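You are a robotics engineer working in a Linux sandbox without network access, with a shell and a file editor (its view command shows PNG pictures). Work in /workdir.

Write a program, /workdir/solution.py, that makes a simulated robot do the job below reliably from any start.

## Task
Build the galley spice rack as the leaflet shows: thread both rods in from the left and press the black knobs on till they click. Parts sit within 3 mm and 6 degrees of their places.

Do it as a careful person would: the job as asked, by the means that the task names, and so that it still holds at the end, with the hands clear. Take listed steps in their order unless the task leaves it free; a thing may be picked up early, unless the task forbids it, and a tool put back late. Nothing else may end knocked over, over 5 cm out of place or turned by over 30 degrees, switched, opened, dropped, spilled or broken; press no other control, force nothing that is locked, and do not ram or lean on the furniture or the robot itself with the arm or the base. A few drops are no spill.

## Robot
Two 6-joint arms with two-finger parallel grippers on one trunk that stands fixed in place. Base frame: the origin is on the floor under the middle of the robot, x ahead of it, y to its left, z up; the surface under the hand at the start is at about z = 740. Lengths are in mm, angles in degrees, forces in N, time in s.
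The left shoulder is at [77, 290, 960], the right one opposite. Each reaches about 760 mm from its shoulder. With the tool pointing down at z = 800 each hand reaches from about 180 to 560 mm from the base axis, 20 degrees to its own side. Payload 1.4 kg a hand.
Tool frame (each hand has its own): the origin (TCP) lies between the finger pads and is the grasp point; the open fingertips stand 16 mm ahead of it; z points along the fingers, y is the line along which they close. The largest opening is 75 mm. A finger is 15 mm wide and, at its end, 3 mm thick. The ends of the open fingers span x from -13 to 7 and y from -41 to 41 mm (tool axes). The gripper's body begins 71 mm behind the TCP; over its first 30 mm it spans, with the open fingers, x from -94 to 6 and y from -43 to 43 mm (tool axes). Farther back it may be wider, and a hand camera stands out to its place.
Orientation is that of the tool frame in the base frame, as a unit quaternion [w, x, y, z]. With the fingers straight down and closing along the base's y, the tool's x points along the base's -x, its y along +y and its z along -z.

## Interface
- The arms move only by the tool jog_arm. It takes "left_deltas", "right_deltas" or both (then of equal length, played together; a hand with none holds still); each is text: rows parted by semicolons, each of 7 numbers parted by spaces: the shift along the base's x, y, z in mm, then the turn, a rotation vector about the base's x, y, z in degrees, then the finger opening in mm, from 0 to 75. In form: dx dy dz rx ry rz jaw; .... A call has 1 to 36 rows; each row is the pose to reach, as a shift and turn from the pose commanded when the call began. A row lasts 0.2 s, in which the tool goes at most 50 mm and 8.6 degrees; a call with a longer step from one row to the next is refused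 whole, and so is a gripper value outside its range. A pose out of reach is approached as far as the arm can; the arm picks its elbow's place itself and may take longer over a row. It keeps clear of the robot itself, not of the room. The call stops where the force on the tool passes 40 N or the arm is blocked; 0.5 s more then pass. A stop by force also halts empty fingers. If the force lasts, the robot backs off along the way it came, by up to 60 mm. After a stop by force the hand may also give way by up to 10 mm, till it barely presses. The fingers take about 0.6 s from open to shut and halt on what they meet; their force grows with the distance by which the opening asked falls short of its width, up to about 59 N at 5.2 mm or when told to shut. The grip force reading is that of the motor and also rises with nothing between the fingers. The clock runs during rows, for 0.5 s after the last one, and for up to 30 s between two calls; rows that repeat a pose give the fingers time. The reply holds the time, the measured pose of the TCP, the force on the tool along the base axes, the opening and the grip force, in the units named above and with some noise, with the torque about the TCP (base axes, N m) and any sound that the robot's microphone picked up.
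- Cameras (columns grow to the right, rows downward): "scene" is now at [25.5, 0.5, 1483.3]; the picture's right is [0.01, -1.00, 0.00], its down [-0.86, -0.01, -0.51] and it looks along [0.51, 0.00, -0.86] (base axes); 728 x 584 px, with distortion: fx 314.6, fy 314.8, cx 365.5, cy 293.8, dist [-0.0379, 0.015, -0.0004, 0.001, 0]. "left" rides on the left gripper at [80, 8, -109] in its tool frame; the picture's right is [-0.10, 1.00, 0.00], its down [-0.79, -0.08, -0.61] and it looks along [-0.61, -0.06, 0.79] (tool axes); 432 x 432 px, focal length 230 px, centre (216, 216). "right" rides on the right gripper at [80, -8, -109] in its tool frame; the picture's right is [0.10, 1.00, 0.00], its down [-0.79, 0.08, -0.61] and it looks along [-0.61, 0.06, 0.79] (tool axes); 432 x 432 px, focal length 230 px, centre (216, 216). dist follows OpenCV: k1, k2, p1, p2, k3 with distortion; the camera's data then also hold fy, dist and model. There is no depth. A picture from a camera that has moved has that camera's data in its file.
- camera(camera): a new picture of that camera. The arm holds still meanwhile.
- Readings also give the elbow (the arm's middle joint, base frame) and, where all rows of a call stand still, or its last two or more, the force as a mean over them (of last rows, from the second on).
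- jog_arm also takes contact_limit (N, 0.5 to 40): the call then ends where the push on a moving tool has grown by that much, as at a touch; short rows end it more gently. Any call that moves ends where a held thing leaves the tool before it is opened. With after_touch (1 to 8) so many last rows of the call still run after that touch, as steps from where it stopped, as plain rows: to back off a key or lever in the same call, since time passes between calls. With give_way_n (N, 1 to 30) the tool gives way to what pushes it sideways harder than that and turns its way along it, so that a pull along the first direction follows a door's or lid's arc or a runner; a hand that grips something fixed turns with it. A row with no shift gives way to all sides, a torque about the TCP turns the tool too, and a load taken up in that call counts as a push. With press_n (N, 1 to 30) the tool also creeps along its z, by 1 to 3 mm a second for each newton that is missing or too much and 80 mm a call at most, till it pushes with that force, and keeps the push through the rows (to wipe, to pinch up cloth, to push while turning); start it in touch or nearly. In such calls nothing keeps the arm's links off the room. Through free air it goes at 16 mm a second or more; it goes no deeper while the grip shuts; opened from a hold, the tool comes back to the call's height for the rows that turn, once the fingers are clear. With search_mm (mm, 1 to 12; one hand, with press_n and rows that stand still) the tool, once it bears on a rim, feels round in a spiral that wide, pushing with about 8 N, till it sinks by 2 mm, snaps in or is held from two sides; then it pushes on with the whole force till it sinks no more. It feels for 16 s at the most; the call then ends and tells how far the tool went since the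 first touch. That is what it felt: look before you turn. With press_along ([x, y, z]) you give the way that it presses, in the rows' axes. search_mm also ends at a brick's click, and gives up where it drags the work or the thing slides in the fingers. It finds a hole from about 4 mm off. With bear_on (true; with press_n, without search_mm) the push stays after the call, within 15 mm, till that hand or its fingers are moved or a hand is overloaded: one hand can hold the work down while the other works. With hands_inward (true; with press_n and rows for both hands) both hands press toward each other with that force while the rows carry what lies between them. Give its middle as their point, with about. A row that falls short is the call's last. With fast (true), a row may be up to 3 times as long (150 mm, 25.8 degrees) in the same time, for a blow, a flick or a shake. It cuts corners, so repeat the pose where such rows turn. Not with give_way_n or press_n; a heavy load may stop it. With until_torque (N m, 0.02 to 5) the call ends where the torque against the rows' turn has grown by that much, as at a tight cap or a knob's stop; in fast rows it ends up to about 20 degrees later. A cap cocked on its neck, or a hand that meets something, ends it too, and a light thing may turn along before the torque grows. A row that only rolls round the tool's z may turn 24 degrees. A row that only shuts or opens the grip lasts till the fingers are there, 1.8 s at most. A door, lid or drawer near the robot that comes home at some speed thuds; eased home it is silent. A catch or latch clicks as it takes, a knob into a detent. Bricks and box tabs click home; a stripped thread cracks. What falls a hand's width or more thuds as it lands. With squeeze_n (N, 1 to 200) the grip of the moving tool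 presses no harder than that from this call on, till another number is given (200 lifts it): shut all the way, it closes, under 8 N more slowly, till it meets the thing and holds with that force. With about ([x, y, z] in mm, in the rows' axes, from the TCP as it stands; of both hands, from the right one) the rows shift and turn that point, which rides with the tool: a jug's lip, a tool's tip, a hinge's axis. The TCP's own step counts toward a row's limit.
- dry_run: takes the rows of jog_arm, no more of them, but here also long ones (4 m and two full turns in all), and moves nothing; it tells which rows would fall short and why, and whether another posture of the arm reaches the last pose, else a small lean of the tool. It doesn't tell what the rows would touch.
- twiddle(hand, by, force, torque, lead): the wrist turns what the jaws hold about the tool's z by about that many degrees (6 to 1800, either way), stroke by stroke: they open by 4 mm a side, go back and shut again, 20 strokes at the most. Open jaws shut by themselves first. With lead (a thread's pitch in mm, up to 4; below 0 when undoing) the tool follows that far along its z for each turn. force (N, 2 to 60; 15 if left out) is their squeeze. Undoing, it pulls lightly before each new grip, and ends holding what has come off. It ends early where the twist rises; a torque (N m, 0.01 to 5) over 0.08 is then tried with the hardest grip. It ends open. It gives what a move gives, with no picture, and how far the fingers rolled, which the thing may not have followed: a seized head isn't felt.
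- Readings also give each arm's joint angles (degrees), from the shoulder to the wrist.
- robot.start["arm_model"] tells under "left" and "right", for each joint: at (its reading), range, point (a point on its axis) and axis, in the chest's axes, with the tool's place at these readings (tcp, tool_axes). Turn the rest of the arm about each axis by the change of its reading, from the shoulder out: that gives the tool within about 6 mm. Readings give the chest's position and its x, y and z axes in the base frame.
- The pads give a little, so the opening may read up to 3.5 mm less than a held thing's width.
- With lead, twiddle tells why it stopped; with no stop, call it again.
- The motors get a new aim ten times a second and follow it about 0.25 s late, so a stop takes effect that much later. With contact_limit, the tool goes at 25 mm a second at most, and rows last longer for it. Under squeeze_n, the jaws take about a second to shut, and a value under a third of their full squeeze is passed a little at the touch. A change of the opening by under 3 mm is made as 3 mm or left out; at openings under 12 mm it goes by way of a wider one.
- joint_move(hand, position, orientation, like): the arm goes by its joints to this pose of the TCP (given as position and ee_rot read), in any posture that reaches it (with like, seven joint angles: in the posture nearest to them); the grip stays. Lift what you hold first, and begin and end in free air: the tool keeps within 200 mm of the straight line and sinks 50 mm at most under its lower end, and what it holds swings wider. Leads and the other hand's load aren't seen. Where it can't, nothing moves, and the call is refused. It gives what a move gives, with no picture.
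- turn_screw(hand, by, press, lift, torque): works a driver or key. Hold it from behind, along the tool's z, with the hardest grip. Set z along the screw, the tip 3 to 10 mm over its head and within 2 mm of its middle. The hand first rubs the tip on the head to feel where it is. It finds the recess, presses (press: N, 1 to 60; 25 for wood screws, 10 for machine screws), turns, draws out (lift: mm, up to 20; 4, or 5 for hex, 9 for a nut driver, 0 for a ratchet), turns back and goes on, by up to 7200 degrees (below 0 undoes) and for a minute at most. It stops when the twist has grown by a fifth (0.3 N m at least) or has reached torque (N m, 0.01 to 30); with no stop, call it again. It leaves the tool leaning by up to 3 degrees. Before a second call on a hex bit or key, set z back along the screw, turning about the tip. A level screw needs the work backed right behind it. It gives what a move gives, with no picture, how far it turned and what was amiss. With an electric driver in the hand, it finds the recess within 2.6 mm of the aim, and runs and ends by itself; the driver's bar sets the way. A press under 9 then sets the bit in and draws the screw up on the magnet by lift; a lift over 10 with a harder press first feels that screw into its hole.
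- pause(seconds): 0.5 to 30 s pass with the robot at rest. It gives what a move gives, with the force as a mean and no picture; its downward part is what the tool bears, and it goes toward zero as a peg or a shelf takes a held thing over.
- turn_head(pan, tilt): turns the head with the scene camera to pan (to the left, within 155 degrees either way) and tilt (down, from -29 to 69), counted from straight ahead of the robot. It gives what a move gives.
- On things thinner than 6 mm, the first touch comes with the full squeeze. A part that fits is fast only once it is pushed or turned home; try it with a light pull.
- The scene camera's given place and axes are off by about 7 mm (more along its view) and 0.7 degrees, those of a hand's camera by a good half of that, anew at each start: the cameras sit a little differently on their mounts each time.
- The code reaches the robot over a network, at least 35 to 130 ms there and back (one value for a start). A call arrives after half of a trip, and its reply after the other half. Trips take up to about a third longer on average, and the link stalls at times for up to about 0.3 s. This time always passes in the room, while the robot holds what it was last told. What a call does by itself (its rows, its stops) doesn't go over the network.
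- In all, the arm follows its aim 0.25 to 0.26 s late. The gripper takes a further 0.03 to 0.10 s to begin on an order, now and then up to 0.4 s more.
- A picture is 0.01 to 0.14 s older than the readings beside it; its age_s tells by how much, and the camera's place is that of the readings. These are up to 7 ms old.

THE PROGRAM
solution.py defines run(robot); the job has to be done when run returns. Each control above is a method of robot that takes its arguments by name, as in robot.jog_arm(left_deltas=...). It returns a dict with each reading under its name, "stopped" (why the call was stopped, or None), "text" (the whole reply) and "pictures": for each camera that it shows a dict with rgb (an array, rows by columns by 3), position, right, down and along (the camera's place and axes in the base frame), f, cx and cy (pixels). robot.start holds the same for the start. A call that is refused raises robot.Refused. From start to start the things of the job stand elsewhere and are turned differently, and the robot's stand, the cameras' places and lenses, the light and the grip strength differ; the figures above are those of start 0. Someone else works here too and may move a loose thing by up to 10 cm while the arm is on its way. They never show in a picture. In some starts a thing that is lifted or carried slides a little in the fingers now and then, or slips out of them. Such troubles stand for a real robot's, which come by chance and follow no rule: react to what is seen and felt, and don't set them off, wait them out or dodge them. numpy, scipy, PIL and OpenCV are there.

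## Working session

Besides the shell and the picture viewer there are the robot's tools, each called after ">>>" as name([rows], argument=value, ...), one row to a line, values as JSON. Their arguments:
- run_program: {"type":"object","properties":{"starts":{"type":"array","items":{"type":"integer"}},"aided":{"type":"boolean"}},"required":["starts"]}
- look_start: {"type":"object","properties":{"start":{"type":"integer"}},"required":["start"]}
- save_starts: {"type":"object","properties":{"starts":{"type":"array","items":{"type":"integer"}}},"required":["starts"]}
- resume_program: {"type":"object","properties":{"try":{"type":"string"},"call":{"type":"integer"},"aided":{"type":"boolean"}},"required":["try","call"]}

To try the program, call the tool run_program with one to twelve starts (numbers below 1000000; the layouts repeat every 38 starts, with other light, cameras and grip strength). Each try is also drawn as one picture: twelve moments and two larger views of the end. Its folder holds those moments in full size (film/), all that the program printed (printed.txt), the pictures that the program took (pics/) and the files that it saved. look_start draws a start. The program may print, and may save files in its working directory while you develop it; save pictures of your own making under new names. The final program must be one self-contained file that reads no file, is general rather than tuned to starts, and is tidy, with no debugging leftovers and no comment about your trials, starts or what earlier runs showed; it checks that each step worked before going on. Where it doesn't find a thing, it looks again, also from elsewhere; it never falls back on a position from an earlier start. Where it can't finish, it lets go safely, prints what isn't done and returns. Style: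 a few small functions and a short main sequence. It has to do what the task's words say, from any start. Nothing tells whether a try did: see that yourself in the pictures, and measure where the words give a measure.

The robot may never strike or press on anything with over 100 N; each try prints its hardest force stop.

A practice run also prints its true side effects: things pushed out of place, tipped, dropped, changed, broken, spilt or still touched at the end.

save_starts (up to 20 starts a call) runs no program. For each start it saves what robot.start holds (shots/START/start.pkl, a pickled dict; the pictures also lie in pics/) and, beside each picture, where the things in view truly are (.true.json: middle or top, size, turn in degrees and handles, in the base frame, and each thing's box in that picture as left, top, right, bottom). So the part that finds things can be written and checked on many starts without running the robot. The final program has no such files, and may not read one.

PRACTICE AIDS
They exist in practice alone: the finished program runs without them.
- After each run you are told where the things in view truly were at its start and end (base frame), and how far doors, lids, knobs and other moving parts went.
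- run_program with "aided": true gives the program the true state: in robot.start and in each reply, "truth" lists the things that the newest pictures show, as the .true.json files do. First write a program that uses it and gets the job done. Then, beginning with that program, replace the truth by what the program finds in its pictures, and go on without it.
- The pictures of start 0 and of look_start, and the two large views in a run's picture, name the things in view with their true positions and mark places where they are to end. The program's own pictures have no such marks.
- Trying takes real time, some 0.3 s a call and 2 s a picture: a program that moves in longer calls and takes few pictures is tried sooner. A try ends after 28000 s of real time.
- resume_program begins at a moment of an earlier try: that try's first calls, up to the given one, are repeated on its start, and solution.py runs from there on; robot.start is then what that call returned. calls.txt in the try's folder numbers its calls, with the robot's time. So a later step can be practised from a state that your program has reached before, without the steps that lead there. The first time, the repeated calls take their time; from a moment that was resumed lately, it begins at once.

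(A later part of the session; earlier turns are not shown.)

```bash
cd /workdir; cat src/m_job.py src/h_survey.py
```

```text
# ---------------------------------------------------------------- the job

def add(shop, parts, home, fitters, fit):
    for hand in shop.hands:
        if hand.load and hand.load not in parts:
            set_down(hand)
    place_base(shop)
    fit(shop, *fetch(shop, parts, home, fitters))


def hole(shop, slot, height):
    """The frame of an upright's hole, at the height where a rod rests in it, in the base's axes."""
    upright = min(shop.uprights, key=lambda upright: abs(upright.local[0, 3] - slot))
    return shift(0, *carry(upright.local, [0, -28, height - 0.7])[1:])


def steps(shop):
    """What is to be done, in the leaflet's order: a name, whether it is done, and how to do it."""
    def has(count):
        return lambda: len(shop.fitted) >= count
    yield "find the parts", lambda: shop.surveyed, lambda: survey(shop)
    for k, x in enumerate(SLOTS[::-1]):
        yield "set an upright", has(1 + k), lambda: add(shop, shop.uprights, shift(x, 0.7, 18), shop.hands, fit_upright)
    yield "slide in the back board", has(4), lambda: add(shop, [shop.board], shift(0, 28, 18), shop.hands, fit_board)
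    for k, z in enumerate((28, 60)):
        yield "thread a rod", has(5 + k), lambda: add(shop, shop.rods, shift(4, 0, 0) @ hole(shop, -100, z), [shop.left], fit_rod)
        yield ("push the rod home", lambda: shop.fitted[4 + k].local[0, 3] > 2,
               lambda: push_home(shop, shop.fitted[4 + k], shift(4, 0, 0) @ hole(shop, -100, z)))
    for k, z in enumerate((28, 60)):
        yield "press a knob on", has(7 + k), lambda: add(shop, shop.knobs, hole(shop, 100, z) @ standing(116, 0, 180, 0), [shop.right], fit_knob)


def recover(shop, troubles):
    """Takes stock after a mishap: gets the hands clear and looks for whatever is missing, anew if it is missed thrice.
    If an arm finds no way again and again, the rack is to go to another site."""
    trouble = troubles[-1]
    for hand in shop.hands:
        if hand.force.any():
            hand.relax()
        hand.back_off()
    if shop.surveyed:
        if isinstance(trouble, Lost):
            trouble.body.found &= sum(getattr(earlier, "body", None) is trouble.body for earlier in troubles) % 3 > 0
            find_again(shop, trouble.body)
        for body in shop.world.bodies:
            if not body.located:
                find_again(shop, body)
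    if isinstance(trouble, NoWay):
        for hand in sorted(shop.hands, key=lambda hand: bool(hand.load)):
            with contextlib.suppress(NoWay):
                park(hand)
        if sum(isinstance(earlier, NoWay) for earlier in troubles) % 3 == 0:
            shop.bad_sites.append(shop.base.pose)
            shop.site = None


def persist(shop, done, step):
    """Tries a step until it is done. Gives the last trouble if it never is."""
    troubles = []
    while len(troubles) < 14:
        try:
            if troubles:
                recover(shop, troubles)
            if not done():
                step()
            return require(done(), "the step did not work out")
        except (Trouble, shop.robot.Refused) as error:
            troubles.append(error)
            HOOK(shop, error)
    return troubles[-1]


def withdraw(shop):
    """Puts down what the hands still hold and takes them clear."""
    for hand in shop.hands:
        persist(shop, lambda: not hand.load, lambda: set_down(hand))
    for hand in shop.hands:
        persist(shop, lambda: parked(hand), lambda: park(hand))


def build(shop):
    todo = steps(shop)
    for name, done, step in todo:
        trouble = persist(shop, done, step)
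        HOOK(shop, None)
        if trouble:
            print(f"Stopped: {trouble}. Not done:", ", ".join([name] + [later[0] for later in todo]))
            break
    withdraw(shop)


def run(robot):
    build(Workshop(robot))


# ---------------------------------------------------------------- finding the things

def slab(*ranges):
    return Shape("").box(*ranges).done(), np.eye(4)


def leaflets(foot):
    """They stand behind the parts and lean back."""
    return Shape("").box((0, 300), (-900, 900), (0, 300)).done(), shift(foot, 0, TABLE) @ turn(0, 24, 0)


BENCH = slab((100, 1000), (-900, 900), (600, TABLE))
ROBOT = [slab((-200, 150), (-460, 460), (850, 892)), slab((-100, 70), (-70, 70), (850, 1600)),
         slab((-20, 125), (235, 365), (892, 1020)), slab((-20, 125), (-365, -235), (892, 1020))]


def around(centre, radius):
    return lambda spots: np.linalg.norm(spots[:, :2] - centre[:2], axis=1) < radius


def lying(shape, yaws, tilts=(np.eye(4),), doubt=ON_BENCH, level=TABLE):
    """Poses of a shape whose lowest corner is at a level, each with its doubt."""
    return [(standing(0, 0, yaw, level - carry(tilt, shape.corners)[:, 2].min()) @ tilt, doubt) for yaw in yaws for tilt in tilts]


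def likely_lies(body):
    """How a thing may lie that is not where it was. A flat part may have fallen any way round, on a face or an edge,
    on top of something or against it. Anything else is turned less; a rod may be propped up, a knob on its end."""
    shape, yaws = body.shape, heading(body.pose) + np.arange(-80, 81, 5)
    if shape is ROD:
        faces, tilts = [turn(0, 1, 0)], [turn(0, slope, 0) for slope in (-7, 7)]
    elif shape in FLAT:
        yaws, faces = range(0, 360, 12), FLAT[shape]
        tilts = [turn(0, slope, 0) @ turn(0, 0, edge) @ face for face in faces for edge in range(0, 360, 90) for slope in (20, 42, 66, 86)]
    else:
        return lying(shape, yaws[::2]) + lying(shape, (0, 15, 30) if shape is KNOB else (), [turn(0, 90, 0)])
    tilts = [tilt for tilt in tilts if np.ptp(carry(tilt, shape.corners)[:, 2]) < 110]
    return lying(shape, yaws, faces) + lying(shape, yaws, faces, FALLEN, TABLE + 18) + lying(shape, yaws, tilts, FALLEN)


def hunches(body):
    """A part may have dropped back into its holder or be about where it was last, off the bench; an upright may lean there."""
    holder, seat = body.seat
    places = [T for T in (holder.pose @ seat, body.pose) if carry(T, body.shape.middle)[2] > TABLE + 12] if holder else []
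    tilts = itertools.product((-15, 0, 15), range(-30, 31, 15), [0]) if body.shape is UPRIGHT else [(0, 0, 0)]
    return [shift(0, 0, np.linalg.norm(tilt) / 2) @ T @ turn(tilt) for tilt in tilts for T in places]


class Workshop:
    """The robot's two hands and the things of the job."""

    def __init__(self, robot):
        self.robot, self.world = robot, (world := World())
        self.left, self.right = self.hands = [Hand(robot, world, name) for name in SIDES]
        self.left.other, self.right.other = self.right, self.left
        world.fixtures = [slab((100, 1000), (-900, 900), (600, 850)), leaflets(630), *ROBOT]
        self.base = world.add("base", BASE)
        self.holders = [world.add(*named) for named in (("upright holder", UPRIGHT_HOLDER),
                                                        ("board holder", BOARD_HOLDER), ("rod rest", ROD_REST))]
        self.uprights = [world.add("upright", UPRIGHT, shift(x, 7, 23), [0.7, 0.7, 0.3, 0.4, 1, 0.7], self.holders[0])
                         for x in (-52, 0, 52)]
        self.board = world.add("back board", BOARD, shift(0, 0, 6), [1.5, 0.7, 0.3, 1.5, 0.2, 0.5], self.holders[1])
        self.rods = [world.add("rod", ROD, shift(0, y, 21), [3, 0.7, 0.3, 0, 0.2, 0.4], self.holders[2]) for y in (-24, 24)]
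        self.knobs = [world.add("knob", KNOB) for _ in range(2)]
        self.surveyed, self.site, self.bad_sites, self.balks, self.fitted = False, None, [], [], []

    def things(self):
        return [body for body in self.world.known() if body.name != "gripper"]


def parking(hand):
    return hand_down([280, 370 * hand.side, 1010], 0, 10)


def parked(hand):
    return np.linalg.norm(gap(hand.pose, parking(hand))) < 25


def park(hand):
    if not parked(hand):
        hand.travel(parking(hand))


def view(hand, target, ranges, merit, among=12, aside=0.15):
    """Goes to the best of some vantage points and looks."""
    poses = list(itertools.islice(hand.vantages(np.asarray(target, float), ranges, aside), among))
    for T in sorted(poses, key=merit, reverse=True)[:3]:
        with contextlib.suppress(NoWay):
            hand.travel(T, None if hand.load else 75)
            return hand.look()
    raise NoWay(f"the {hand.name} camera can't get a view")


def steepness(hand, target):
    return lambda T: unit((T @ hand.camera.local)[:3, 3] - target)[2]


def novelty(hand, body):
    """How unsure the camera's place would be at a pose."""
    def merit(T):
        with hand.imagined(T):
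            return np.diag(hand.world.spread(hand.camera, body)) @ [1, 1, 1, 9, 9, 9]
    return merit


def find(hand, body, centre, radius, lies):
    """Searches the bench round a point, from one place after another, and confirms the find from a second place."""
    last, likely, body.found = body.pose, hunches(body), False
    for attempt in range(7):
        aside = turn(0, 0, 120 * attempt)[:3, 0] * radius * (0.5 if attempt > 1 else 0)
        target = np.r_[centre[:2], TABLE + 20] + aside
        view(hand, target, (260, 340) if body.shape is KNOB else (330, 420), steepness(hand, target))
        if hand.world.search(hand.picture, hand.camera, body, lies, around(centre, radius), likely):
            eye = unit(hand.camera.pose[:3, 3] - body.middle)
            if view(hand, body.middle, (230, 330), lambda T: -abs(unit((T @ hand.camera.local)[:3, 3] - body.middle) @ eye - 0.88)).get(body):
                return
        body.local, body.found = last, False
    raise Trouble(f"the {body.name} was not found")


def calibrate(hand, body):
    """Looks at a body from all sorts of postures, which brings out the arm's errors."""
    for _ in range(5):
        view(hand, body.middle, (240, 380), novelty(hand, body))


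def fence(shop):
    """Marks as out of bounds the leaflets behind the job's things and the other job's parts to their left."""
    x, y, _ = np.vstack([carry(body.pose, body.shape.corners) for body in shop.things()]).max(0)
    shop.world.fixtures = [BENCH, leaflets(x + 10), slab((390, 900), (max(y + 5, 200), 900), (600, TABLE + 52)), *ROBOT]


def survey(shop):
    left, right = shop.hands
    for hand in shop.hands:
        park(hand)
    find(right, shop.base, np.array([390, -50]), 260, lying(BASE, range(0, 360, 12)))
    calibrate(right, shop.base)
    find(right, shop.holders[2], np.array([620, -190]), 230, lying(ROD_REST, range(-150, -29, 12)))
    for knob in shop.knobs:
        find(right, knob, np.array([440, -240]), 250, lying(KNOB, range(0, 180, 20)))
    park(right)
    calibrate(left, shop.base)
    find(left, shop.holders[0], np.array([420, 160]), 230, lying(UPRIGHT_HOLDER, range(0, 360, 12)))
    find(left, shop.holders[1], np.array([600, 120]), 240, lying(BOARD_HOLDER, range(-180, 0, 12)))
    park(left)
    fence(shop)
    shop.surveyed = True


def sighted(hand, body):
    """Looks from above at the place where a body should be."""
    return body.located and view(hand, body.middle, (260, 340), steepness(hand, body.middle)).get(body)


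def back_in_groove(hand, body):
    """Whether it is a rod that was lost over its rest and is seen, twice, to lie in its groove again."""
    (rest, groove), last = body.seat, body.pose
    if body.shape is ROD and np.linalg.norm((rest.pose @ groove - last)[:2, 3]) < 45:
        rest.loosen(NUDGED)
        body.put(groove, [8, 0.7, 0.3, 0, 0.2, 0.4], rest)
        if sighted(hand, body) and sighted(hand, body):
            return True
        body.put(last, FALLEN)
    return False


def find_again(shop, body):
    """Looks for a thing where it should be, then for what it stood on, then for itself all round that place."""
    if isinstance(body.parent, Hand):
        return body.loosen(SLIPPED * 3, inv(body.local))
    hand = max(shop.hands, key=lambda hand: body.middle[1] * hand.side - 1000 * bool(hand.load))
    park(hand.other)
    shop.world.fixtures.append(slab(*[(c - 220, c + 220) for c in body.middle[:2]], (600, TABLE + 110)))
    try:
        for thing in dict.fromkeys([body.lead, body]):
            if not (sighted(hand, thing) or sighted(hand, thing) or back_in_groove(hand, thing)):
                thing.attach(None)
                find(hand, thing, thing.middle, 170, likely_lies(thing))
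    finally:
        fence(shop)
    if hand.other.load:
        park(hand)


def approach(hand, body, G, before, jaw):
    """Brings the tool to just before a pose G on a body, correcting by sight on the way."""
    far = moved(np.eye(4), step_of(before) * 2)
    hand.travel(far @ body.pose @ G, jaw)
    for offset in (far, before):
        if not hand.look().get(body):
            raise Lost(body)
        hand.poise(before @ body.pose @ G, within=(1.5, 1.5, 2) if offset is far else (0.7, 0.7, 1.5))
```

```bash
cd /workdir; cp -r src old/src_ctx13a; cat src/a_core.py src/b_shapes.py
```

```text
"""Builds the galley spice rack: base, three uprights, back board, two rods, two knobs."""
import collections
import contextlib
import functools
import itertools
import re

import cv2
import numpy as np
from scipy.linalg import block_diag
from scipy.ndimage import minimum_filter
from scipy.spatial import ConvexHull, cKDTree
from scipy.spatial.transform import Rotation

TABLE = 740.0
EX, EY, EZ = np.eye(3)


class Trouble(Exception):
    """A step did not work out."""


class NoWay(Trouble):
    """An arm can't get to a pose."""


class Lost(Trouble):
    """A thing is not where it was thought to be."""

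    def __init__(self, body):
        super().__init__(f"the {body.name} is not where it was")
        self.body = body


def require(condition, complaint):
    if not condition:
        raise Trouble(complaint)


# ---------------------------------------------------------------- poses (4 x 4, mm, degrees)

def unit(v):
    return np.asarray(v, float) / (np.linalg.norm(v, axis=-1, keepdims=True) + 1e-12)


def shift(*v):
    T = np.eye(4)
    T[:3, 3] = np.ravel(v)
    return T


def turn(*v):
    T = np.eye(4)
    T[:3, :3] = cv2.Rodrigues(np.radians(np.ravel(v).astype(float)))[0]
    return T


def frame(x, y, z, origin):
    T = np.eye(4)
    T[:3] = np.column_stack([x, y, z, origin])
    return T


def inv(T):
    out = np.eye(4)
    out[:3, :3] = T[:3, :3].T
    out[:3, 3] = -T[:3, 3] @ T[:3, :3]
    return out


def carry(T, points):
    return np.asarray(points, float) @ T[:3, :3].T + T[:3, 3]


def rotvec(T):
    return np.degrees(Rotation.from_matrix(T[:3, :3]).as_rotvec())


def nudge(step):
    return shift(step[:3]) @ turn(step[3:])


def step_of(T):
    return np.r_[T[:3, 3], rotvec(T)]


def twists(T):
    """Shifts along and turns about the axes of a frame, as motions about the base's origin (6 x 6)."""
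    R = T[:3, :3]
    return np.block([[R, np.cross(T[:3, 3], R.T).T * np.pi / 180], [np.zeros((3, 3)), R]])


def gap(A, B):
    """Shift and turn, in base axes, that lead from pose A to pose B."""
    return np.r_[B[:3, 3] - A[:3, 3], rotvec(B[:3, :3] @ A[:3, :3].T)]


def moved(T, step):
    """The pose after a shift and a turn about its own origin, both in base axes."""
    out = turn(step[3:6]) @ T
    out[:3, 3] = T[:3, 3] + step[:3]
    return out


def heading(T):
    return np.degrees(np.arctan2(T[1, 0], T[0, 0]))


def wrap(angle):
    return (angle + 180) % 360 - 180


def standing(x, y, yaw, z=TABLE):
    return shift(x, y, z) @ turn(0, 0, yaw)


def hand_down(point, yaw=0.0, pitch=0.0, roll=0.0):
    """Tool pose with the fingers down; pitch leans them away from the camera's side."""
    return shift(point) @ turn(0, 0, yaw) @ turn(0, -pitch, 0) @ turn(roll, 0, 0) @ turn(0, 180, 0)


# ---------------------------------------------------------------- kinematics

SIDES = {"left": 1, "right": -1}
LINKS = np.array([[0, 0, 0], [20, 0, 0], [0, 0, 264], [245, 0, 60], [74, 0, 0], [0, 0, 0]], float)
AXES = np.array([EZ, EY, EY, EY, EZ, EX])
FLANGE = frame(-EZ, EY, EX, [166.3, 0, -44])
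LOWEST = np.array([-120, -88, -62, -88, -88, -118])
HIGHEST = np.array([120, 118, 85, 88, 88, 118])
MASSES = np.array([0, 1.5, 1.0, 0.45, 0.4, 0.75])
CENTRES = np.array([[0, 0, 0], [0, 0, 132], [122, 0, 30], [50, 0, 20], [20, 0, 0], [80, 0, -15]])


def chain(side, q):
    """Frames of the six joints, then of the tool."""
    T, frames = shift(60, 300 * side, 960), []
    for link, axis, angle in zip(LINKS, AXES, q):
        T = T @ shift(link) @ turn(axis * angle)
        frames.append(T)
    return frames + [T @ FLANGE]


def joints_for(side, T):
    """Joint angles for a tool pose, or None where it is beyond the arm's length."""
    wrist = T @ inv(FLANGE)
    x, y, z = wrist[:3, 3] - [60, 300 * side, 960]
    swing = np.arctan2(y, x)
    M = (turn(0, 0, -np.degrees(swing)) @ wrist)[:3, :3]
    slope = np.arctan2(-M[2, 0], M[0, 0])
    out, up = np.hypot(x, y) - 20 - 74 * np.cos(slope), z + 74 * np.sin(slope)
    span, fore = np.hypot(out, up), np.hypot(245, 60)
    if not 20 < span < 264 + fore:
        return None
    shoulder = np.arctan2(out, up) - np.arccos((264 ** 2 + span ** 2 - fore ** 2) / (528 * span))
    forearm = np.arctan2(264 * np.cos(shoulder) - up, out - 264 * np.sin(shoulder)) + np.arctan2(60, 245)
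    return wrap(np.degrees([swing, shoulder, forearm - shoulder, slope - forearm,
                            np.arcsin(np.clip(M[1, 0], -1, 1)), np.arctan2(-M[1, 2], M[1, 1])]))


def weight_torques(frames):
    """What the arm's own weight puts on each joint, in N m."""
    frames = np.array(frames[:6])
    moments = np.einsum("kij,kj->ki", frames, np.c_[CENTRES, np.ones(6)])[:, :3] * MASSES[:, None]
    levers = moments[::-1].cumsum(0)[::-1] - frames[:, :3, 3] * MASSES[::-1].cumsum()[::-1, None]
    return (np.cross(levers, -9.81e-3 * EZ) * np.einsum("kij,kj->ki", frames[:, :3, :3], AXES)).sum(1)


# ---------------------------------------------------------------- shapes of the parts

ALONG_X = frame(EY, EZ, EX, [0, 0, 0])
ALONG_Y = frame(EX, EZ, -EY, [0, 0, 0])
SLOTS = (-100, 0, 100)


def oblong(u0, u1, v0, v1):
    return [(u0, v0), (u1, v0), (u1, v1), (u0, v1)]


def ring(radius, u=0.0, v=0.0, n=24):
    a = (np.arange(n) + 0.5) * 2 * np.pi / n
    return np.c_[u + radius * np.cos(a), v + radius * np.sin(a)]


def raised(outline, level, T=np.eye(4)):
    return carry(T, np.c_[outline, np.full(len(outline), level)])


def spanned(corners):
    """Points on the lines between the corners of a block."""
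    return np.vstack([np.linspace(a, b, 6)[1:-1] for a, b in itertools.combinations(corners, 2)])


class Shape:
    """Sample points on a thing's edges, and convex blocks that fill it."""

    def __init__(self, stuff, spacing=3.0):
        self.stuff, self.spacing = stuff, spacing
        self.rows, self.blocks = [], []

    def edge(self, a, b, face1, face2, smooth=False):
        length = np.linalg.norm(b - a)
        n = max(1, int(round(length / self.spacing)))
        for k in range(n):
            self.rows.append([*(a + (b - a) * (k + 0.5) / n), *unit(b - a), *face1, *face2, length / n, smooth])

    def loft(self, low, high, axis, ends, sides):
        """The edges of a solid between two outlines (anticlockwise; clockwise for a hole)."""
        faces = unit(np.cross(np.roll(low, -1, 0) - low, high - low))
        for k, face in enumerate(faces):
            after = (k + 1) % len(faces)
            if ends[0]:
                self.edge(low[k], low[after], -axis, face)
            if ends[1]:
                self.edge(high[k], high[after], axis, face)
            if sides:
                self.edge(low[k], high[k], faces[k - 1], face, sides == "smooth")
        return self

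    def prism(self, outline, lo, hi, T=np.eye(4), ends=(1, 1), sides="sharp", pieces=None):
        for piece in [outline] if pieces is None else pieces:
            self.block(np.r_[raised(piece, lo, T), raised(piece, hi, T)])
        return self.loft(raised(outline, lo, T), raised(outline, hi, T), T[:3, 2], ends, sides)

    def hole(self, outline, lo, hi, T=np.eye(4), ends=(1, 1)):
        return self.prism(outline[::-1], lo, hi, T, ends, sides=None, pieces=[])

    def block(self, corners):
        hull = ConvexHull(corners)
        self.blocks.append((np.unique(hull.equations.round(5), axis=0), hull.points[hull.vertices]))
        return self

    def box(self, *ranges):
        return self.block(list(itertools.product(*ranges)))

    def done(self):
        rows = np.array(self.rows).reshape(-1, 14)
        self.points, self.tangents, self.face1, self.face2 = (rows[:, k:k + 3] for k in (0, 3, 6, 9))
        self.lengths, self.smooth = rows[:, 12], rows[:, 13] > 0
        self.corners = np.vstack([corners for _, corners in self.blocks])
        self.low, self.high = self.corners.min(0), self.corners.max(0)
        self.middle = (self.low + self.high) / 2
        self.probes = np.vstack([self.corners, self.points[::3]] + [spanned(c) for _, c in self.blocks if not self.rows])
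        return self


def base_shape():
    """x along it, y toward its back, origin under its middle."""
    shape = Shape("wood").prism(oblong(-118, 118, -44, 44), 0, 18)
    for x in SLOTS:
        shape.hole(oblong(x - 4.5, x + 4.5, -26, 14), 0, 18, ends=(0, 1))
    return shape.done()


def upright_shape():
    """Axes as the base's, origin at the height of its shoulders."""
    front = [(24.2, 82), (23, 85), (-29, 85), (-41, 73)]
    back = [(41, 0), (41, 85), (33, 85), (31.8, 82)]
    outline = [(-41, 0), (-26, 0), (-26, -16), (14, -16), (14, 0), *back, (31.8, 45), (24.2, 45), *front]
    pieces = [[(-41, 0), (24.2, 0), *front], oblong(0, 41, 0, 45), [(31.8, 0), *back], oblong(-26, 14, -16, 5)]
    shape = Shape("wood").prism(outline, -4.5, 4.5, ALONG_X, pieces=pieces)
    for z in (28, 60):
        shape.hole(ring(5.5, -28, z, 16), -4.5, 4.5, ALONG_X)
    return shape.done()


def board_shape():
    notch = [(-7.1, 0), (-5.1, 4), (-5.1, 45), (5.1, 45), (5.1, 4), (7.1, 0)]
    outline = [(-118, 0), *[(x + u, v) for x in SLOTS for u, v in notch], (118, 0), (118, 85), (-118, 85)]
    tabs = [(-118, -105.1), (-94.9, -5.1), (5.1, 94.9), (105.1, 118)]
    pieces = [oblong(-118, 118, 45, 85)] + [oblong(a, b, 0, 85) for a, b in tabs]
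    return Shape("wood").prism(outline, -3.5, 3.5, ALONG_Y, pieces=pieces).done()


def rod_shape():
    """x from the head to the tip, origin in its middle."""
    shape = Shape("steel").prism(ring(9), -113.5, -108.5, ALONG_X, sides="smooth")
    shape.prism(ring(4.8), -108.5, 102, ALONG_X, ends=(0, 1), sides="smooth")
    shape.prism(ring(2.8), 102, 111, ALONG_X, ends=(0, 0), sides="smooth")
    return shape.prism(ring(1.5, n=12), 111, 113.5, ALONG_X, ends=(0, 1), sides=None).done()


def knob_shape():
    """x out of its bore, origin in its middle."""
    shape = Shape("black", 2.0).prism(ring(10.1, n=8), -10, 10, ALONG_X)
    return shape.hole(ring(3.2, n=12), -10, 10, ALONG_X, ends=(0, 1)).done()


def grooved(shape, half, height, grooves, floor, lo, hi):
    """Adds a bar along x with grooves (from y, to y) in its top."""
    top = [p for a, b in grooves[::-1] for p in ((b, height), (b, floor), (a, floor), (a, height))]
    walls = np.reshape([-half, *np.ravel(grooves), half], (-1, 2))
    pieces = [oblong(-half, half, 0, floor)] + [oblong(a, b, 0, height) for a, b in walls]
    return shape.prism([(-half, 0), (half, 0), (half, height), *top, (-half, height)], lo, hi, ALONG_X, pieces=pieces)


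def rest_shape():
    shape = Shape("wood").prism(oblong(-15, 15, 0, 6), -65, 65, ALONG_X, ends=(0, 0))
    for x in (-70, 70):
        grooved(shape, 40, 22, [(-30, -18), (18, 30)], 16, x - 5, x + 5)
    return shape.done()


FINGER = [(-64, -60, 28), (-50, -48, 23.8), (-11, -25.8, 7.6), (16, -6.8, 2.8)]


@functools.lru_cache(None)
def gripper_shape(opening):
    """In tool axes. FINGER lists sections of a finger: z, x of its back edge, thickness."""
    shape = Shape("black", 2.0)
    for side in (-1, 1):
        cuts = [raised(oblong(x, 6.8, *sorted([side * opening / 2, side * (opening / 2 + t)])), z) for z, x, t in FINGER]
        for low, high in zip(cuts, cuts[1:]):
            shape.block(np.r_[low, high])
        shape.loft(cuts[2], cuts[3], EZ, (0, 1), "sharp")
    half = max(48, opening / 2 + 30)
    return shape.box((-94, 9), (-half, half), (-101, -62)).box((-80, 5), (-38, 38), (-200, -101)).done()


BASE, UPRIGHT, BOARD, ROD, KNOB = base_shape(), upright_shape(), board_shape(), rod_shape(), knob_shape()
FLAT = {UPRIGHT: [turn(0, 90, 0), turn(0, -90, 0)], BOARD: [turn(90, 0, 0), turn(-90, 0, 0)]}
UPRIGHT_HOLDER = Shape("wood").prism(oblong(-75, 75, -30, 30), 0, 23).done()
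BOARD_HOLDER = grooved(Shape("wood"), 25, 24, [(-4.5, 4.5)], 6, -80, 80).done()
ROD_REST = rest_shape()
CAMERA = Shape("black").box((-25, 25), (-25, 60), (-32, 4)).done()
WRIST = Shape("black").box((-35, 105), (-38, 38), (-38, 45)).box((38, 110), (-35, 35), (0, 102)).done()
FOREARM = Shape("black").box((0, 250), (-38, 38), (10, 95)).done()
```

```bash
cd /workdir; cat src/c_look.py src/e_match.py src/f_world.py
```

```text
# ---------------------------------------------------------------- pictures

def pick(image, uv):
    """Values of an image at points (..., 2), between pixels too."""
    flat = uv.reshape(-1, 2).astype(np.float32)
    flat = np.vstack([flat, np.zeros((-len(flat) % 256, 2), np.float32)]).reshape(-1, 256, 2)
    values = cv2.remap(image, flat, None, cv2.INTER_LINEAR, borderMode=cv2.BORDER_REPLICATE)
    return values.reshape(-1, *image.shape[2:])[:uv[..., 0].size].reshape(*uv.shape[:-1], *image.shape[2:])


def blurred(image, sigma):
    return cv2.GaussianBlur(image, (0, 0), sigma)


def slopes(image):
    return [cv2.Sobel(image, cv2.CV_32F, dx, 1 - dx, scale=0.125) for dx in (1, 0)]


def table_tint(rgb):
    """The colour of the bench, which is the commonest one in a picture from above."""
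    pixels = blurred(rgb[:190].astype(np.float32), 2).reshape(-1, 3) + 1
    pixels = pixels[pixels.mean(1) > np.percentile(pixels.mean(1), 25)]
    hues = np.log(pixels[:, [0, 2]] / pixels[:, [1]])
    counts, a, b = np.histogram2d(*hues.T, 60, [[-0.6, 0.6]] * 2)
    i, j = np.unravel_index(blurred(counts, 1.5).argmax(), counts.shape)
    tint = np.median(pixels[np.abs(hues - [a[i] + 0.01, b[j] + 0.01]).max(1) < 0.04], 0)
    return tint / tint.mean()


class Picture:
    """A hand camera's picture with maps of wood, of black things and of edges."""

    def __init__(self, shot, tint):
        self.f, self.centre = shot["f"], np.array([shot["cx"], shot["cy"]]) - 0.5
        self.rgb = (shot["rgb"] / tint).astype(np.float32)
        self.size = np.array(self.rgb.shape[1::-1])
        r, g, b = cv2.split(blurred(self.rgb, 0.7))
        self.light = (r + g + b) / 3
        warmth = (r - b) / np.minimum(r + b + 12, 170)
        wood = np.clip((warmth - 0.12) / 0.1, 0, 1)
        level = np.percentile(self.light[:200], 65)
        black = np.clip((0.66 - self.light / level) / 0.2, 0, 1) * np.clip((0.23 - (r - b) / (r + b + 60)) / 0.1, 0, 1)
        self.stuff = {"wood": wood, "black": black, "steel": 1 - wood}
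        self.tone = {**self.stuff, "black": -2.5 * np.log(self.light + 12)}
        self.maps = {}

    def gleam(self):
        """A map of thin bright streaks."""
        rise = cv2.morphologyEx(self.light, cv2.MORPH_TOPHAT, np.ones((11, 11))) / (self.light + 20)
        return np.clip(cv2.dilate(rise, np.ones((3, 3))) / 0.15 - 0.4, 0, 1) * self.stuff["steel"]

    def project(self, camera, points):
        local = (points - camera[:3, 3]) @ camera[:3, :3]
        return self.centre + self.f * local[..., :2] / np.maximum(local[..., 2:], 1)

    def rays(self, camera, uv):
        return np.c_[(uv - self.centre) / self.f, np.ones(len(uv))] @ camera[:3, :3].T

    def edge_map(self, stuff, sigma):
        """Per pixel: the way out of that stuff (2 values) and the lie of edges (2 values)."""
        if (stuff, sigma) not in self.maps:
            gx, gy = slopes(blurred(self.rgb, 0.7))
            a, b = (gx * gx - gy * gy).mean(2), (2 * gx * gy).mean(2)
            strength = np.hypot(a, b) + (0.035 * (self.light + 20)) ** 2
            lie = [blurred(c / strength, sigma) * np.hypot(sigma, 1.2) * 0.7 for c in (a, b)]
            out = [-c * np.hypot(sigma, 0.6) * 2.5 for c in slopes(blurred(self.stuff[stuff], sigma))]
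            self.maps[stuff, sigma] = cv2.merge(out + lie)
        return self.maps[stuff, sigma]

    def merit(self, stuff, sigma, uv, normal, bare):
        """How well points lie on edges; bare ones should also part the stuff from something else."""
        m = pick(self.edge_map(stuff, sigma), uv)
        nx, ny = normal[..., 0], normal[..., 1]
        lie = np.clip(m[..., 2] * (nx * nx - ny * ny) + m[..., 3] * 2 * nx * ny, -0.3, 1)
        out = np.clip(m[..., 0] * nx + m[..., 1] * ny, -0.5, 1)
        inside = ((uv > 0) & (uv < self.size - 1)).all(-1)
        return inside * np.where(bare, 0.7 * out + 0.3 * lie, 0.5 * lie)

    def find_edges(self, stuff, uv, normal, outline, bare, spread):
        """For each point the offset along its normal to the likeliest edge, and that edge's worth."""
        reach = np.ceil(3 * spread + 2.5)
        steps = np.arange(-reach, reach + 0.1, 0.5)
        at = uv[:, None] + steps[:, None] * normal[:, None]
        along = normal[:, None, ::-1] * [1, -1]
        colour = sum(pick(self.rgb, at + k * along) for k in (-1, 0, 1)) / 3
        colour = (colour[:, :-2] + 2 * colour[:, 1:-1] + colour[:, 2:]) / 4
        slope = np.linalg.norm(colour[:, 2:] - colour[:, :-2], axis=2) / np.sqrt(3)
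        steps = steps[2:-2]
        made, tone = (np.pad(pick(image[stuff], at), ((0, 0), (1, 1)), "edge") for image in (self.stuff, self.tone))
        before, after = made[:, :-6], made[:, 6:]
        worth = np.tanh(slope / (colour[:, 1:-1].mean(2) + 20) / 0.07)
        worth *= np.where(outline[:, None], before, np.minimum(before, after) if stuff == "wood" else 1)
        worth *= np.where(bare[:, None], 0.25 + 0.75 * np.clip(tone[:, :-6] - tone[:, 6:], 0, 1), 1)
        peak = (slope[:, 1:-1] >= slope[:, :-2]) & (slope[:, 1:-1] > slope[:, 2:])
        score = peak * worth[:, 1:-1] * np.sqrt(slope[:, 1:-1]) * np.exp(-0.5 * (steps[1:-1] / spread) ** 2)
        i, k = np.arange(len(uv)), score.argmax(1) + 1
        a, b, c = slope[i, k - 1], slope[i, k], slope[i, k + 1]
        offset = steps[k] + 0.25 * (c - a) / np.maximum(2 * b - a - c, 1e-6)
        return np.where(score.max(1) > 0, offset, 0), worth[i, k] * (score.max(1) > 1e-3)


def crossing(eye, targets, planes, margin):
    """Where the lines from the eye (0) to the targets (1) enter and leave a convex block."""
    start = planes[:, :3] @ eye + planes[:, 3] - margin
    rate = (targets - eye) @ planes[:, :3].T
    t = -start / np.where(np.abs(rate) < 1e-9, 1e-9, rate)
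    return np.where(rate <= -1e-9, t, 0).max(1), np.where(rate > -1e-9, t, np.inf).min(1)


def obstructed(eye, targets, placed, beyond=False):
    """Which targets have one of the placed shapes before them (or anywhere on their ray)."""
    hit = np.zeros(len(targets), bool)
    for shape, T, margin in placed:
        back = inv(T)
        local_eye, local = carry(back, eye), carry(back, targets)
        bounds = np.r_[np.c_[np.eye(3), -shape.high], np.c_[-np.eye(3), shape.low]]
        first, last = crossing(local_eye, local, bounds, margin)
        near = np.flatnonzero((first < last) & ~hit & (beyond | (first < 1)))
        for planes, _ in shape.blocks if len(near) else []:
            first, last = crossing(local_eye, local[near], planes, margin)
            hit[near] |= (first < last) & (beyond | (first < 1))
    return hit


class Edges:
    """The edge points of one placed shape that a camera should see."""

    def __init__(self, picture, camera, shape, T, placed):
        eye = camera[:3, 3]
        sight = carry(inv(T), eye) - shape.points
        front1, front2 = ((face * sight).sum(1) > 0 for face in (shape.face1, shape.face2))
        points = carry(T, shape.points)
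        uv = picture.project(camera, points)
        keep = np.where(shape.smooth, front1 != front2, front1 | front2)
        keep &= ((uv > 3) & (uv < picture.size - 4)).all(1) & ((points - eye) @ camera[:3, 2] > 30)
        keep[keep] = ~obstructed(eye, points[keep], placed)
        points, uv, self.outline = points[keep], uv[keep], (front1 != front2)[keep]
        self.points = points
        along = picture.project(camera, points + shape.tangents[keep] @ T[:3, :3].T * 0.1) - uv
        span = np.linalg.norm(along, axis=1) + 1e-9
        normal = along[:, ::-1] * [1, -1] / span[:, None]
        outward = picture.project(camera, points + (shape.face1 + shape.face2)[keep] @ T[:3, :3].T * 0.1) - uv
        self.normal = normal * np.where((normal * outward).sum(1) < 0, -1, 1)[:, None]
        self.weight = np.minimum(span * 10 * shape.lengths[keep] / 4, 1)
        alike = [p for p in placed if p[0].stuff == shape.stuff]
        beside = eye + picture.rays(camera, uv + 2.5 * self.normal)
        self.bare = self.outline & ~obstructed(eye, beside, alike, beyond=True)
        if shape.stuff == "steel":
            self.bare = self.outline & obstructed(eye, beside, [p for p in placed if p[0].stuff == "wood"], True)
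        self.crowded = np.zeros(len(uv), bool)
        if len(uv) > 1:
            i, j = cKDTree(uv).query_pairs(4.0, output_type="ndarray").T
            apart = np.abs(((uv[i] - uv[j]) * self.normal[i]).sum(1))
            close = (np.abs((self.normal[i] * self.normal[j]).sum(1)) > 0.96) & (apart < 2.5)
            close &= np.abs(((shape.tangents[keep] @ T[:3, :3].T)[i] * unit(points[i] - points[j])).sum(1)) < 0.95
            self.crowded[i[close]] = self.crowded[j[close]] = True
        self.weight = self.weight * np.where(self.crowded, np.where(self.outline, 0.25, 0.02), 1)


def image_motion(picture, camera, points):
    """How the points move in the picture (n, 2, 6) with a shift and a turn about the base's origin."""
    local = (points - camera[:3, 3]) @ camera[:3, :3]
    depth = local[:, 2, None, None]
    g = picture.f * (camera[:3, :2].T[None] - local[:, :2, None] / depth * camera[:3, 2]) / depth
    return np.concatenate([g, np.cross(points[:, None], g) * np.pi / 180], 2)


# ---------------------------------------------------------------- matching shapes to a picture

OUTLINE_BIAS = {"wood": -0.19, "black": -0.3, "steel": 0.0}
RANDOM = np.random.default_rng(0)


class View:
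    """The edge points of a rigid group of shapes as a camera should see them, and how they move with it."""

    def __init__(self, picture, camera, T, group, others):
        self.picture, self.camera, self.T, self.stuff = picture, camera, T, group[0][0].stuff
        placed = [(shape, T @ local, -0.3) for shape, local in group]
        parts = [Edges(picture, camera, shape, pose, placed + others) for shape, pose, _ in placed
                 if shape.stuff == self.stuff]
        self.points, self.normal, self.weight, self.outline, self.bare = (
            np.concatenate([getattr(part, key) for part in parts])
            for key in ("points", "normal", "weight", "outline", "bare"))
        self.uv = picture.project(camera, self.points)
        self.motion = image_motion(picture, camera, self.points) @ twists(T)
        self.across = np.einsum("ni,nij->nj", self.normal, self.motion)
        self.amount = self.weight.sum()

    def blur(self, spread):
        """By how many pixels each point may be off its edge."""
        return np.sqrt(np.einsum("ni,ij,nj->n", self.across, spread, self.across).clip(0))

    def sample(self, n):
        return np.searchsorted(self.weight.cumsum(), (np.arange(n) + 0.5) / n * self.amount)

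    def rough_step(self, spread, start):
        """Tries many poses round the start, ever nearer together, and gives the step to the best."""
        k = self.sample(160)
        size, precision = np.percentile(self.blur(spread)[k], 80), np.linalg.pinv(spread, 1e-10)
        mean, scatter = -start, spread * 1.5
        for sigma, n in [stage for stage in ((5, 3000), (3, 1200), (2, 500)) if stage[0] < size + 1] + [(1.2, 400)]:
            steps = RANDOM.multivariate_normal(mean, scatter, n, check_valid="ignore")
            uv = self.uv[k] + np.moveaxis(self.motion[k] @ steps.T, 2, 0)
            score = self.picture.merit(self.stuff, sigma, uv, self.normal[k], self.bare[k]).mean(1)
            score -= 0.006 * np.einsum("ni,ij,nj->n", steps + start, precision, steps + start)
            best = steps[np.argsort(-score)[:15]]
            mean, scatter = best[:4].mean(0), np.cov(best.T) * 0.7 + scatter * 0.02
        return mean

    def fine_step(self, spread, start, reaches):
        """Least squares on the nearest edges: the step, its information and the share of edges found."""
        step = np.zeros(6)
        for reach in reaches:
            uv = self.uv + self.motion @ step + self.normal * (self.outline * OUTLINE_BIAS[self.stuff])[:, None]
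            miss, worth = self.picture.find_edges(self.stuff, uv, self.normal, self.outline, self.bare, reach)
            weight = self.weight * worth / (1 + (2 * miss / reach) ** 2)
            information = self.across.T @ (self.across * weight[:, None]) * 2
            pull = self.across.T @ (weight * miss) * 2 + information @ (start + step)
            step = np.linalg.solve(np.eye(6) + spread @ information, spread @ pull) - start
        found = worth * np.exp(-0.5 * (miss / 0.7) ** 2)
        return step, information, np.average(found, weights=self.weight * np.where(self.outline, 1, 0.4))


def match(picture, camera, T, group, others, spread):
    """Fits a group near pose T. Gives pose, information, quality and amount of edges; None if not in view."""
    pose = T
    for stage in range(3):
        view, start = View(picture, camera, pose, group, others), step_of(inv(T) @ pose)
        if view.amount < 6:
            return None
        if stage == 0:
            blur = np.percentile(view.blur(spread)[view.sample(50)], 80)
        if blur > (0.8, 5, np.inf)[stage]:
            step = view.rough_step(spread if stage == 0 else spread * 0.1, start * 0)
        else:
            step, information, quality = view.fine_step(spread, start, (2, 1.5, 1.2) if blur > 0.8 else (1.2, 1, 1))
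        pose = pose @ nudge(step)
    return pose, information, quality, view.amount


def floored(information, sigma):
    """The information that is left when errors of this size lie on top of what was measured."""
    return np.linalg.solve(np.eye(6) + information * np.square(sigma), information)


# ---------------------------------------------------------------- the things on the bench

GOOD_MATCH = {"wood": 0.45, "black": 0.45, "steel": 0.3}
FLOOR = np.array([0.15, 0.15, 0.15, 0.1, 0.1, 0.1])
NUDGED = np.array([6, 6, 0, 0, 0, 3])
SLIPPED = np.array([2.5, 0, 2.5, 0, 3, 0])
ON_BENCH = np.array([40, 40, 0.1, 0.05, 0.05, 25])
FALLEN = np.array([15, 15, 5, 6, 6, 8])


def level_axes(pose, point):
    """The room's axes at a point of a body, in the body's frame."""
    return inv(pose) @ shift(carry(pose, point))


class World(Belief):
    def __init__(self):
        super().__init__()
        self.bodies, self.fixtures, self.screens = [], [], []

    def add(self, name, shape, local=np.eye(4), sigma=np.zeros(6), parent=None):
        self.bodies.append(Body(self, name, shape, local, sigma, parent))
        return self.bodies[-1]

    def known(self):
        return [body for body in self.bodies if body.located]

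    def family(self, lead):
        return [body for body in self.bodies if body.rides_on(lead)]

    def scene(self, group):
        """The group's shapes relative to its first body, and all the other shapes as they stand."""
        return ([(body.shape, inv(group[0].pose) @ body.pose) for body in group],
                [(body.shape, body.pose, 1.5 if body.name == "gripper" else -0.3)
                 for body in self.known() if body not in group] + [(*placed, 0) for placed in self.screens])

    def find_near(self, picture, camera, group, widening=0):
        """Matches a group round the place where it is expected."""
        lead = group[0]
        return match(picture, camera.pose, lead.pose, *self.scene(group), self.spread(camera, lead) * 2 + widening)

    def check(self, picture, camera, group, floor):
        """Takes in a group's match. True if it is there, False if not, None if it can't be seen."""
        lead, fit = group[0], self.find_near(picture, camera, group)
        if fit is None:
            return None
        pose, information, quality, _ = fit
        LOG.append((lead.name, len(group), quality, fit[3], step_of(inv(lead.pose) @ pose)))
        if quality < GOOD_MATCH[lead.shape.stuff]:
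            return False
        self.fuse(camera, lead, inv(camera.pose) @ pose, floored(information, floor))
        return True

    def notice_shift(self, picture, camera, group, sigma, axes):
        """Allows for a shift of this size if the group matches clearly better that way."""
        lead, still = group[0], self.find_near(picture, camera, group)
        if still and still[3] > 12 and still[2] < 0.72:
            A = twists(axes) * sigma
            shifted = self.find_near(picture, camera, group, A @ A.T)
            if shifted and shifted[2] > max(still[2] + 0.08, 0.55):
                LOG.append(('say', 'nudged', 0, 999, lead.name, still[2], shifted[2], step_of(inv(lead.pose) @ shifted[0])))
                lead.loosen(sigma, axes)
                self.fuse(camera, lead, inv(camera.pose) @ shifted[0], floored(shifted[1], FLOOR * 8))

    def observe(self, picture, camera, bodies):
        """Brings the belief up to date with a picture, beginning with what shows best."""
        views = {body: View(picture, camera.pose, body.pose, *self.scene([body])) for body in bodies}
        shown = sorted((body for body in bodies if views[body].amount > 6), key=lambda body: -views[body].amount)
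        for body in shown:
            group = [body] + [b for b in self.family(body) if b is not body]
            if body.parent is None:
                self.notice_shift(picture, camera, group, NUDGED, level_axes(body.pose, body.shape.middle))
            elif body.parent is camera.parent:
                self.notice_shift(picture, camera, group, SLIPPED * [4, 0, 4, 0, 2, 0], inv(body.local))
            if len(group) > 1 and np.median(views[body].blur(self.spread(camera, body))) > 1.5:
                self.check(picture, camera, group, FLOOR * 8)
        seen = {body: self.check(picture, camera, [body], FLOOR) for body in shown}
        for lead in bodies:
            votes = [(1 if seen[body] else -1) * views[body].amount for body in shown if body.rides_on(lead)]
            if votes:
                seen[lead] = seen.get(lead) or sum(votes) > 0
        return seen

    def guesses(self, picture, camera, group, lies, area):
        """Scored poses for a group that lies in one of these ways, at the spots where the picture shows its stuff."""
        shapes, others = self.scene(group)
        stuff, eye = group[0].shape.stuff, camera[:3, 3]
        uv = np.argwhere(blurred(picture.gleam if stuff == "steel" else picture.stuff[stuff], 2.5)[::2, ::2] > 0.3)[:, ::-1] * 2.0
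        rays = picture.rays(camera, uv)
        rays = rays[rays[:, 2] < -0.3]
        for lie, doubt in lies:
            middle = carry(lie, group[0].shape.middle)
            spots = np.unique(np.round((eye + rays * (middle[2] - eye[2]) / rays[:, 2:])[:, :2] / 5), axis=0) * 5
            spots = np.c_[spots, np.full(len(spots), middle[2])][area(spots)]
            spots = spots[~obstructed(eye, spots, others)]
            cells = np.round(spots / 110)
            for near in (spots[(cells == cell).all(1)] for cell in np.unique(cells, axis=0)):
                pose = shift(near.mean(0) - middle) @ lie
                view = View(picture, camera, pose, shapes, [])
                if view.amount > 6:
                    k = view.sample(100)
                    uv = picture.project(camera, view.points[k] + (near - near.mean(0))[:, None])
                    score = picture.merit(stuff, 2.5, uv, view.normal[k], view.bare[k]).mean(1)
                    yield score.max(), shift(near[score.argmax()] - near.mean(0)) @ pose, doubt

    def shows(self, picture, camera, points):
        """Whether most of the points are in the picture and not behind a gripper."""
        uv = picture.project(camera.pose, points)
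        grippers = [(body.shape, body.pose, 0) for body in self.bodies if body.name == "gripper"]
        return np.mean(((uv > 0) & (uv < picture.size)).all(1) & ~obstructed(camera.pose[:3, 3], points, grippers)) > 0.7

    def vacant(self, lead, pose):
        """Whether no other thing of the same shape is known to be at about this pose."""
        return all(np.linalg.norm(body.middle - carry(pose, lead.shape.middle)) > 15
                   for body in self.known() if body is not lead and body.shape is lead.shape)

    def newness(self, picture, camera, body):
        """Gives a rating of a part's poses, from 0 to 1. A rod should have a gleam along it that ends where it does;
        a flat part should explain wood that no known thing does."""
        if body.shape is ROD:
            axis = np.outer(np.arange(-140, 141, 5), EX)
            signs = np.where(np.abs(axis[:, 0]) < 113, 1, -1) / 45
            return lambda pose: max(signs @ pick(picture.gleam, picture.project(camera, carry(pose, axis))), 0)
        if body.shape not in FLAT:
            return lambda pose: 1
        eye, uv = camera[:3, 3], np.mgrid[2:picture.size[0]:4, 2:picture.size[1]:4].reshape(2, -1).T
        ends = eye + picture.rays(camera, uv)
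        free = ~obstructed(eye, ends, [(shape, T, 2) for shape, T, _ in self.scene([body])[1]], True)
        ends, votes = ends[free], 2 * pick(picture.stuff["wood"], uv[free]) - 1
        return lambda pose: np.tanh(max(votes[obstructed(eye, ends, [(body.shape, pose, 0)], True)].sum(), 0) / 150)

    def search(self, picture, camera, lead, lies, area, hunches=()):
        """Looks for a body (with what rides on it) all over an area of the bench, and near some likely poses."""
        group = [lead] + [body for body in self.family(lead) if body is not lead]
        new = self.newness(picture, camera.pose, lead)
        guesses = sorted(self.guesses(picture, camera.pose, group, lies, area), key=lambda guess: -guess[0] * new(guess[1]))
        resting, fallen = ([guess[1:] for guess in guesses if guess[2] is doubt] for doubt in (ON_BENCH, FALLEN))
        fits = []
        for pose, doubt in resting[:8] + fallen[:20] + [(pose, FALLEN) for pose in hunches]:
            if lead.shape is ROD:
                pose = max((pose @ shift(x, 0, 0) for x in range(-60, 61, 4)), key=new)
            if not self.shows(picture, camera, carry(pose, lead.shape.corners)):
                continue
            lead.put(pose, doubt, axes=level_axes(pose, lead.shape.middle))
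            sight = unit(lead.middle - camera.pose[:3, 3])
            rough = block_diag((np.eye(3) - np.outer(sight, sight)) / 4 ** 2, np.diag([0, 0, 1 / 7 ** 2]))
            A = np.linalg.inv(twists(level_axes(pose, lead.shape.middle)))
            spread = np.linalg.inv(np.linalg.inv(self.spread(camera, lead)) + A.T @ rough @ A)
            fit = match(picture, camera.pose, pose, *self.scene(group), spread)
            if fit and (fit[3] > 25 or lead.shape is KNOB) and self.vacant(lead, fit[0]) and new(fit[0]) > 0.1:
                fits.append((fit[2] * fit[3] / (fit[3] + 10) * np.sqrt(new(fit[0])), fit, pose, doubt))
        LOG.append(('search', lead.name, [(round(f[0], 2), round(f[1][2], 2), round(f[1][3])) for f in sorted(fits, key=lambda f: -f[0])]))
        _, fit, pose, doubt = max(fits, key=lambda f: f[0], default=[None] * 4)
        lead.found = fit is not None and fit[2] > GOOD_MATCH[lead.shape.stuff] + 0.1
        if lead.found:
            lead.put(pose, doubt, axes=level_axes(pose, lead.shape.middle))
            self.fuse(camera, lead, inv(camera.pose) @ fit[0], floored(fit[1], FLOOR * 8))
        return lead.found
LOG = []
```

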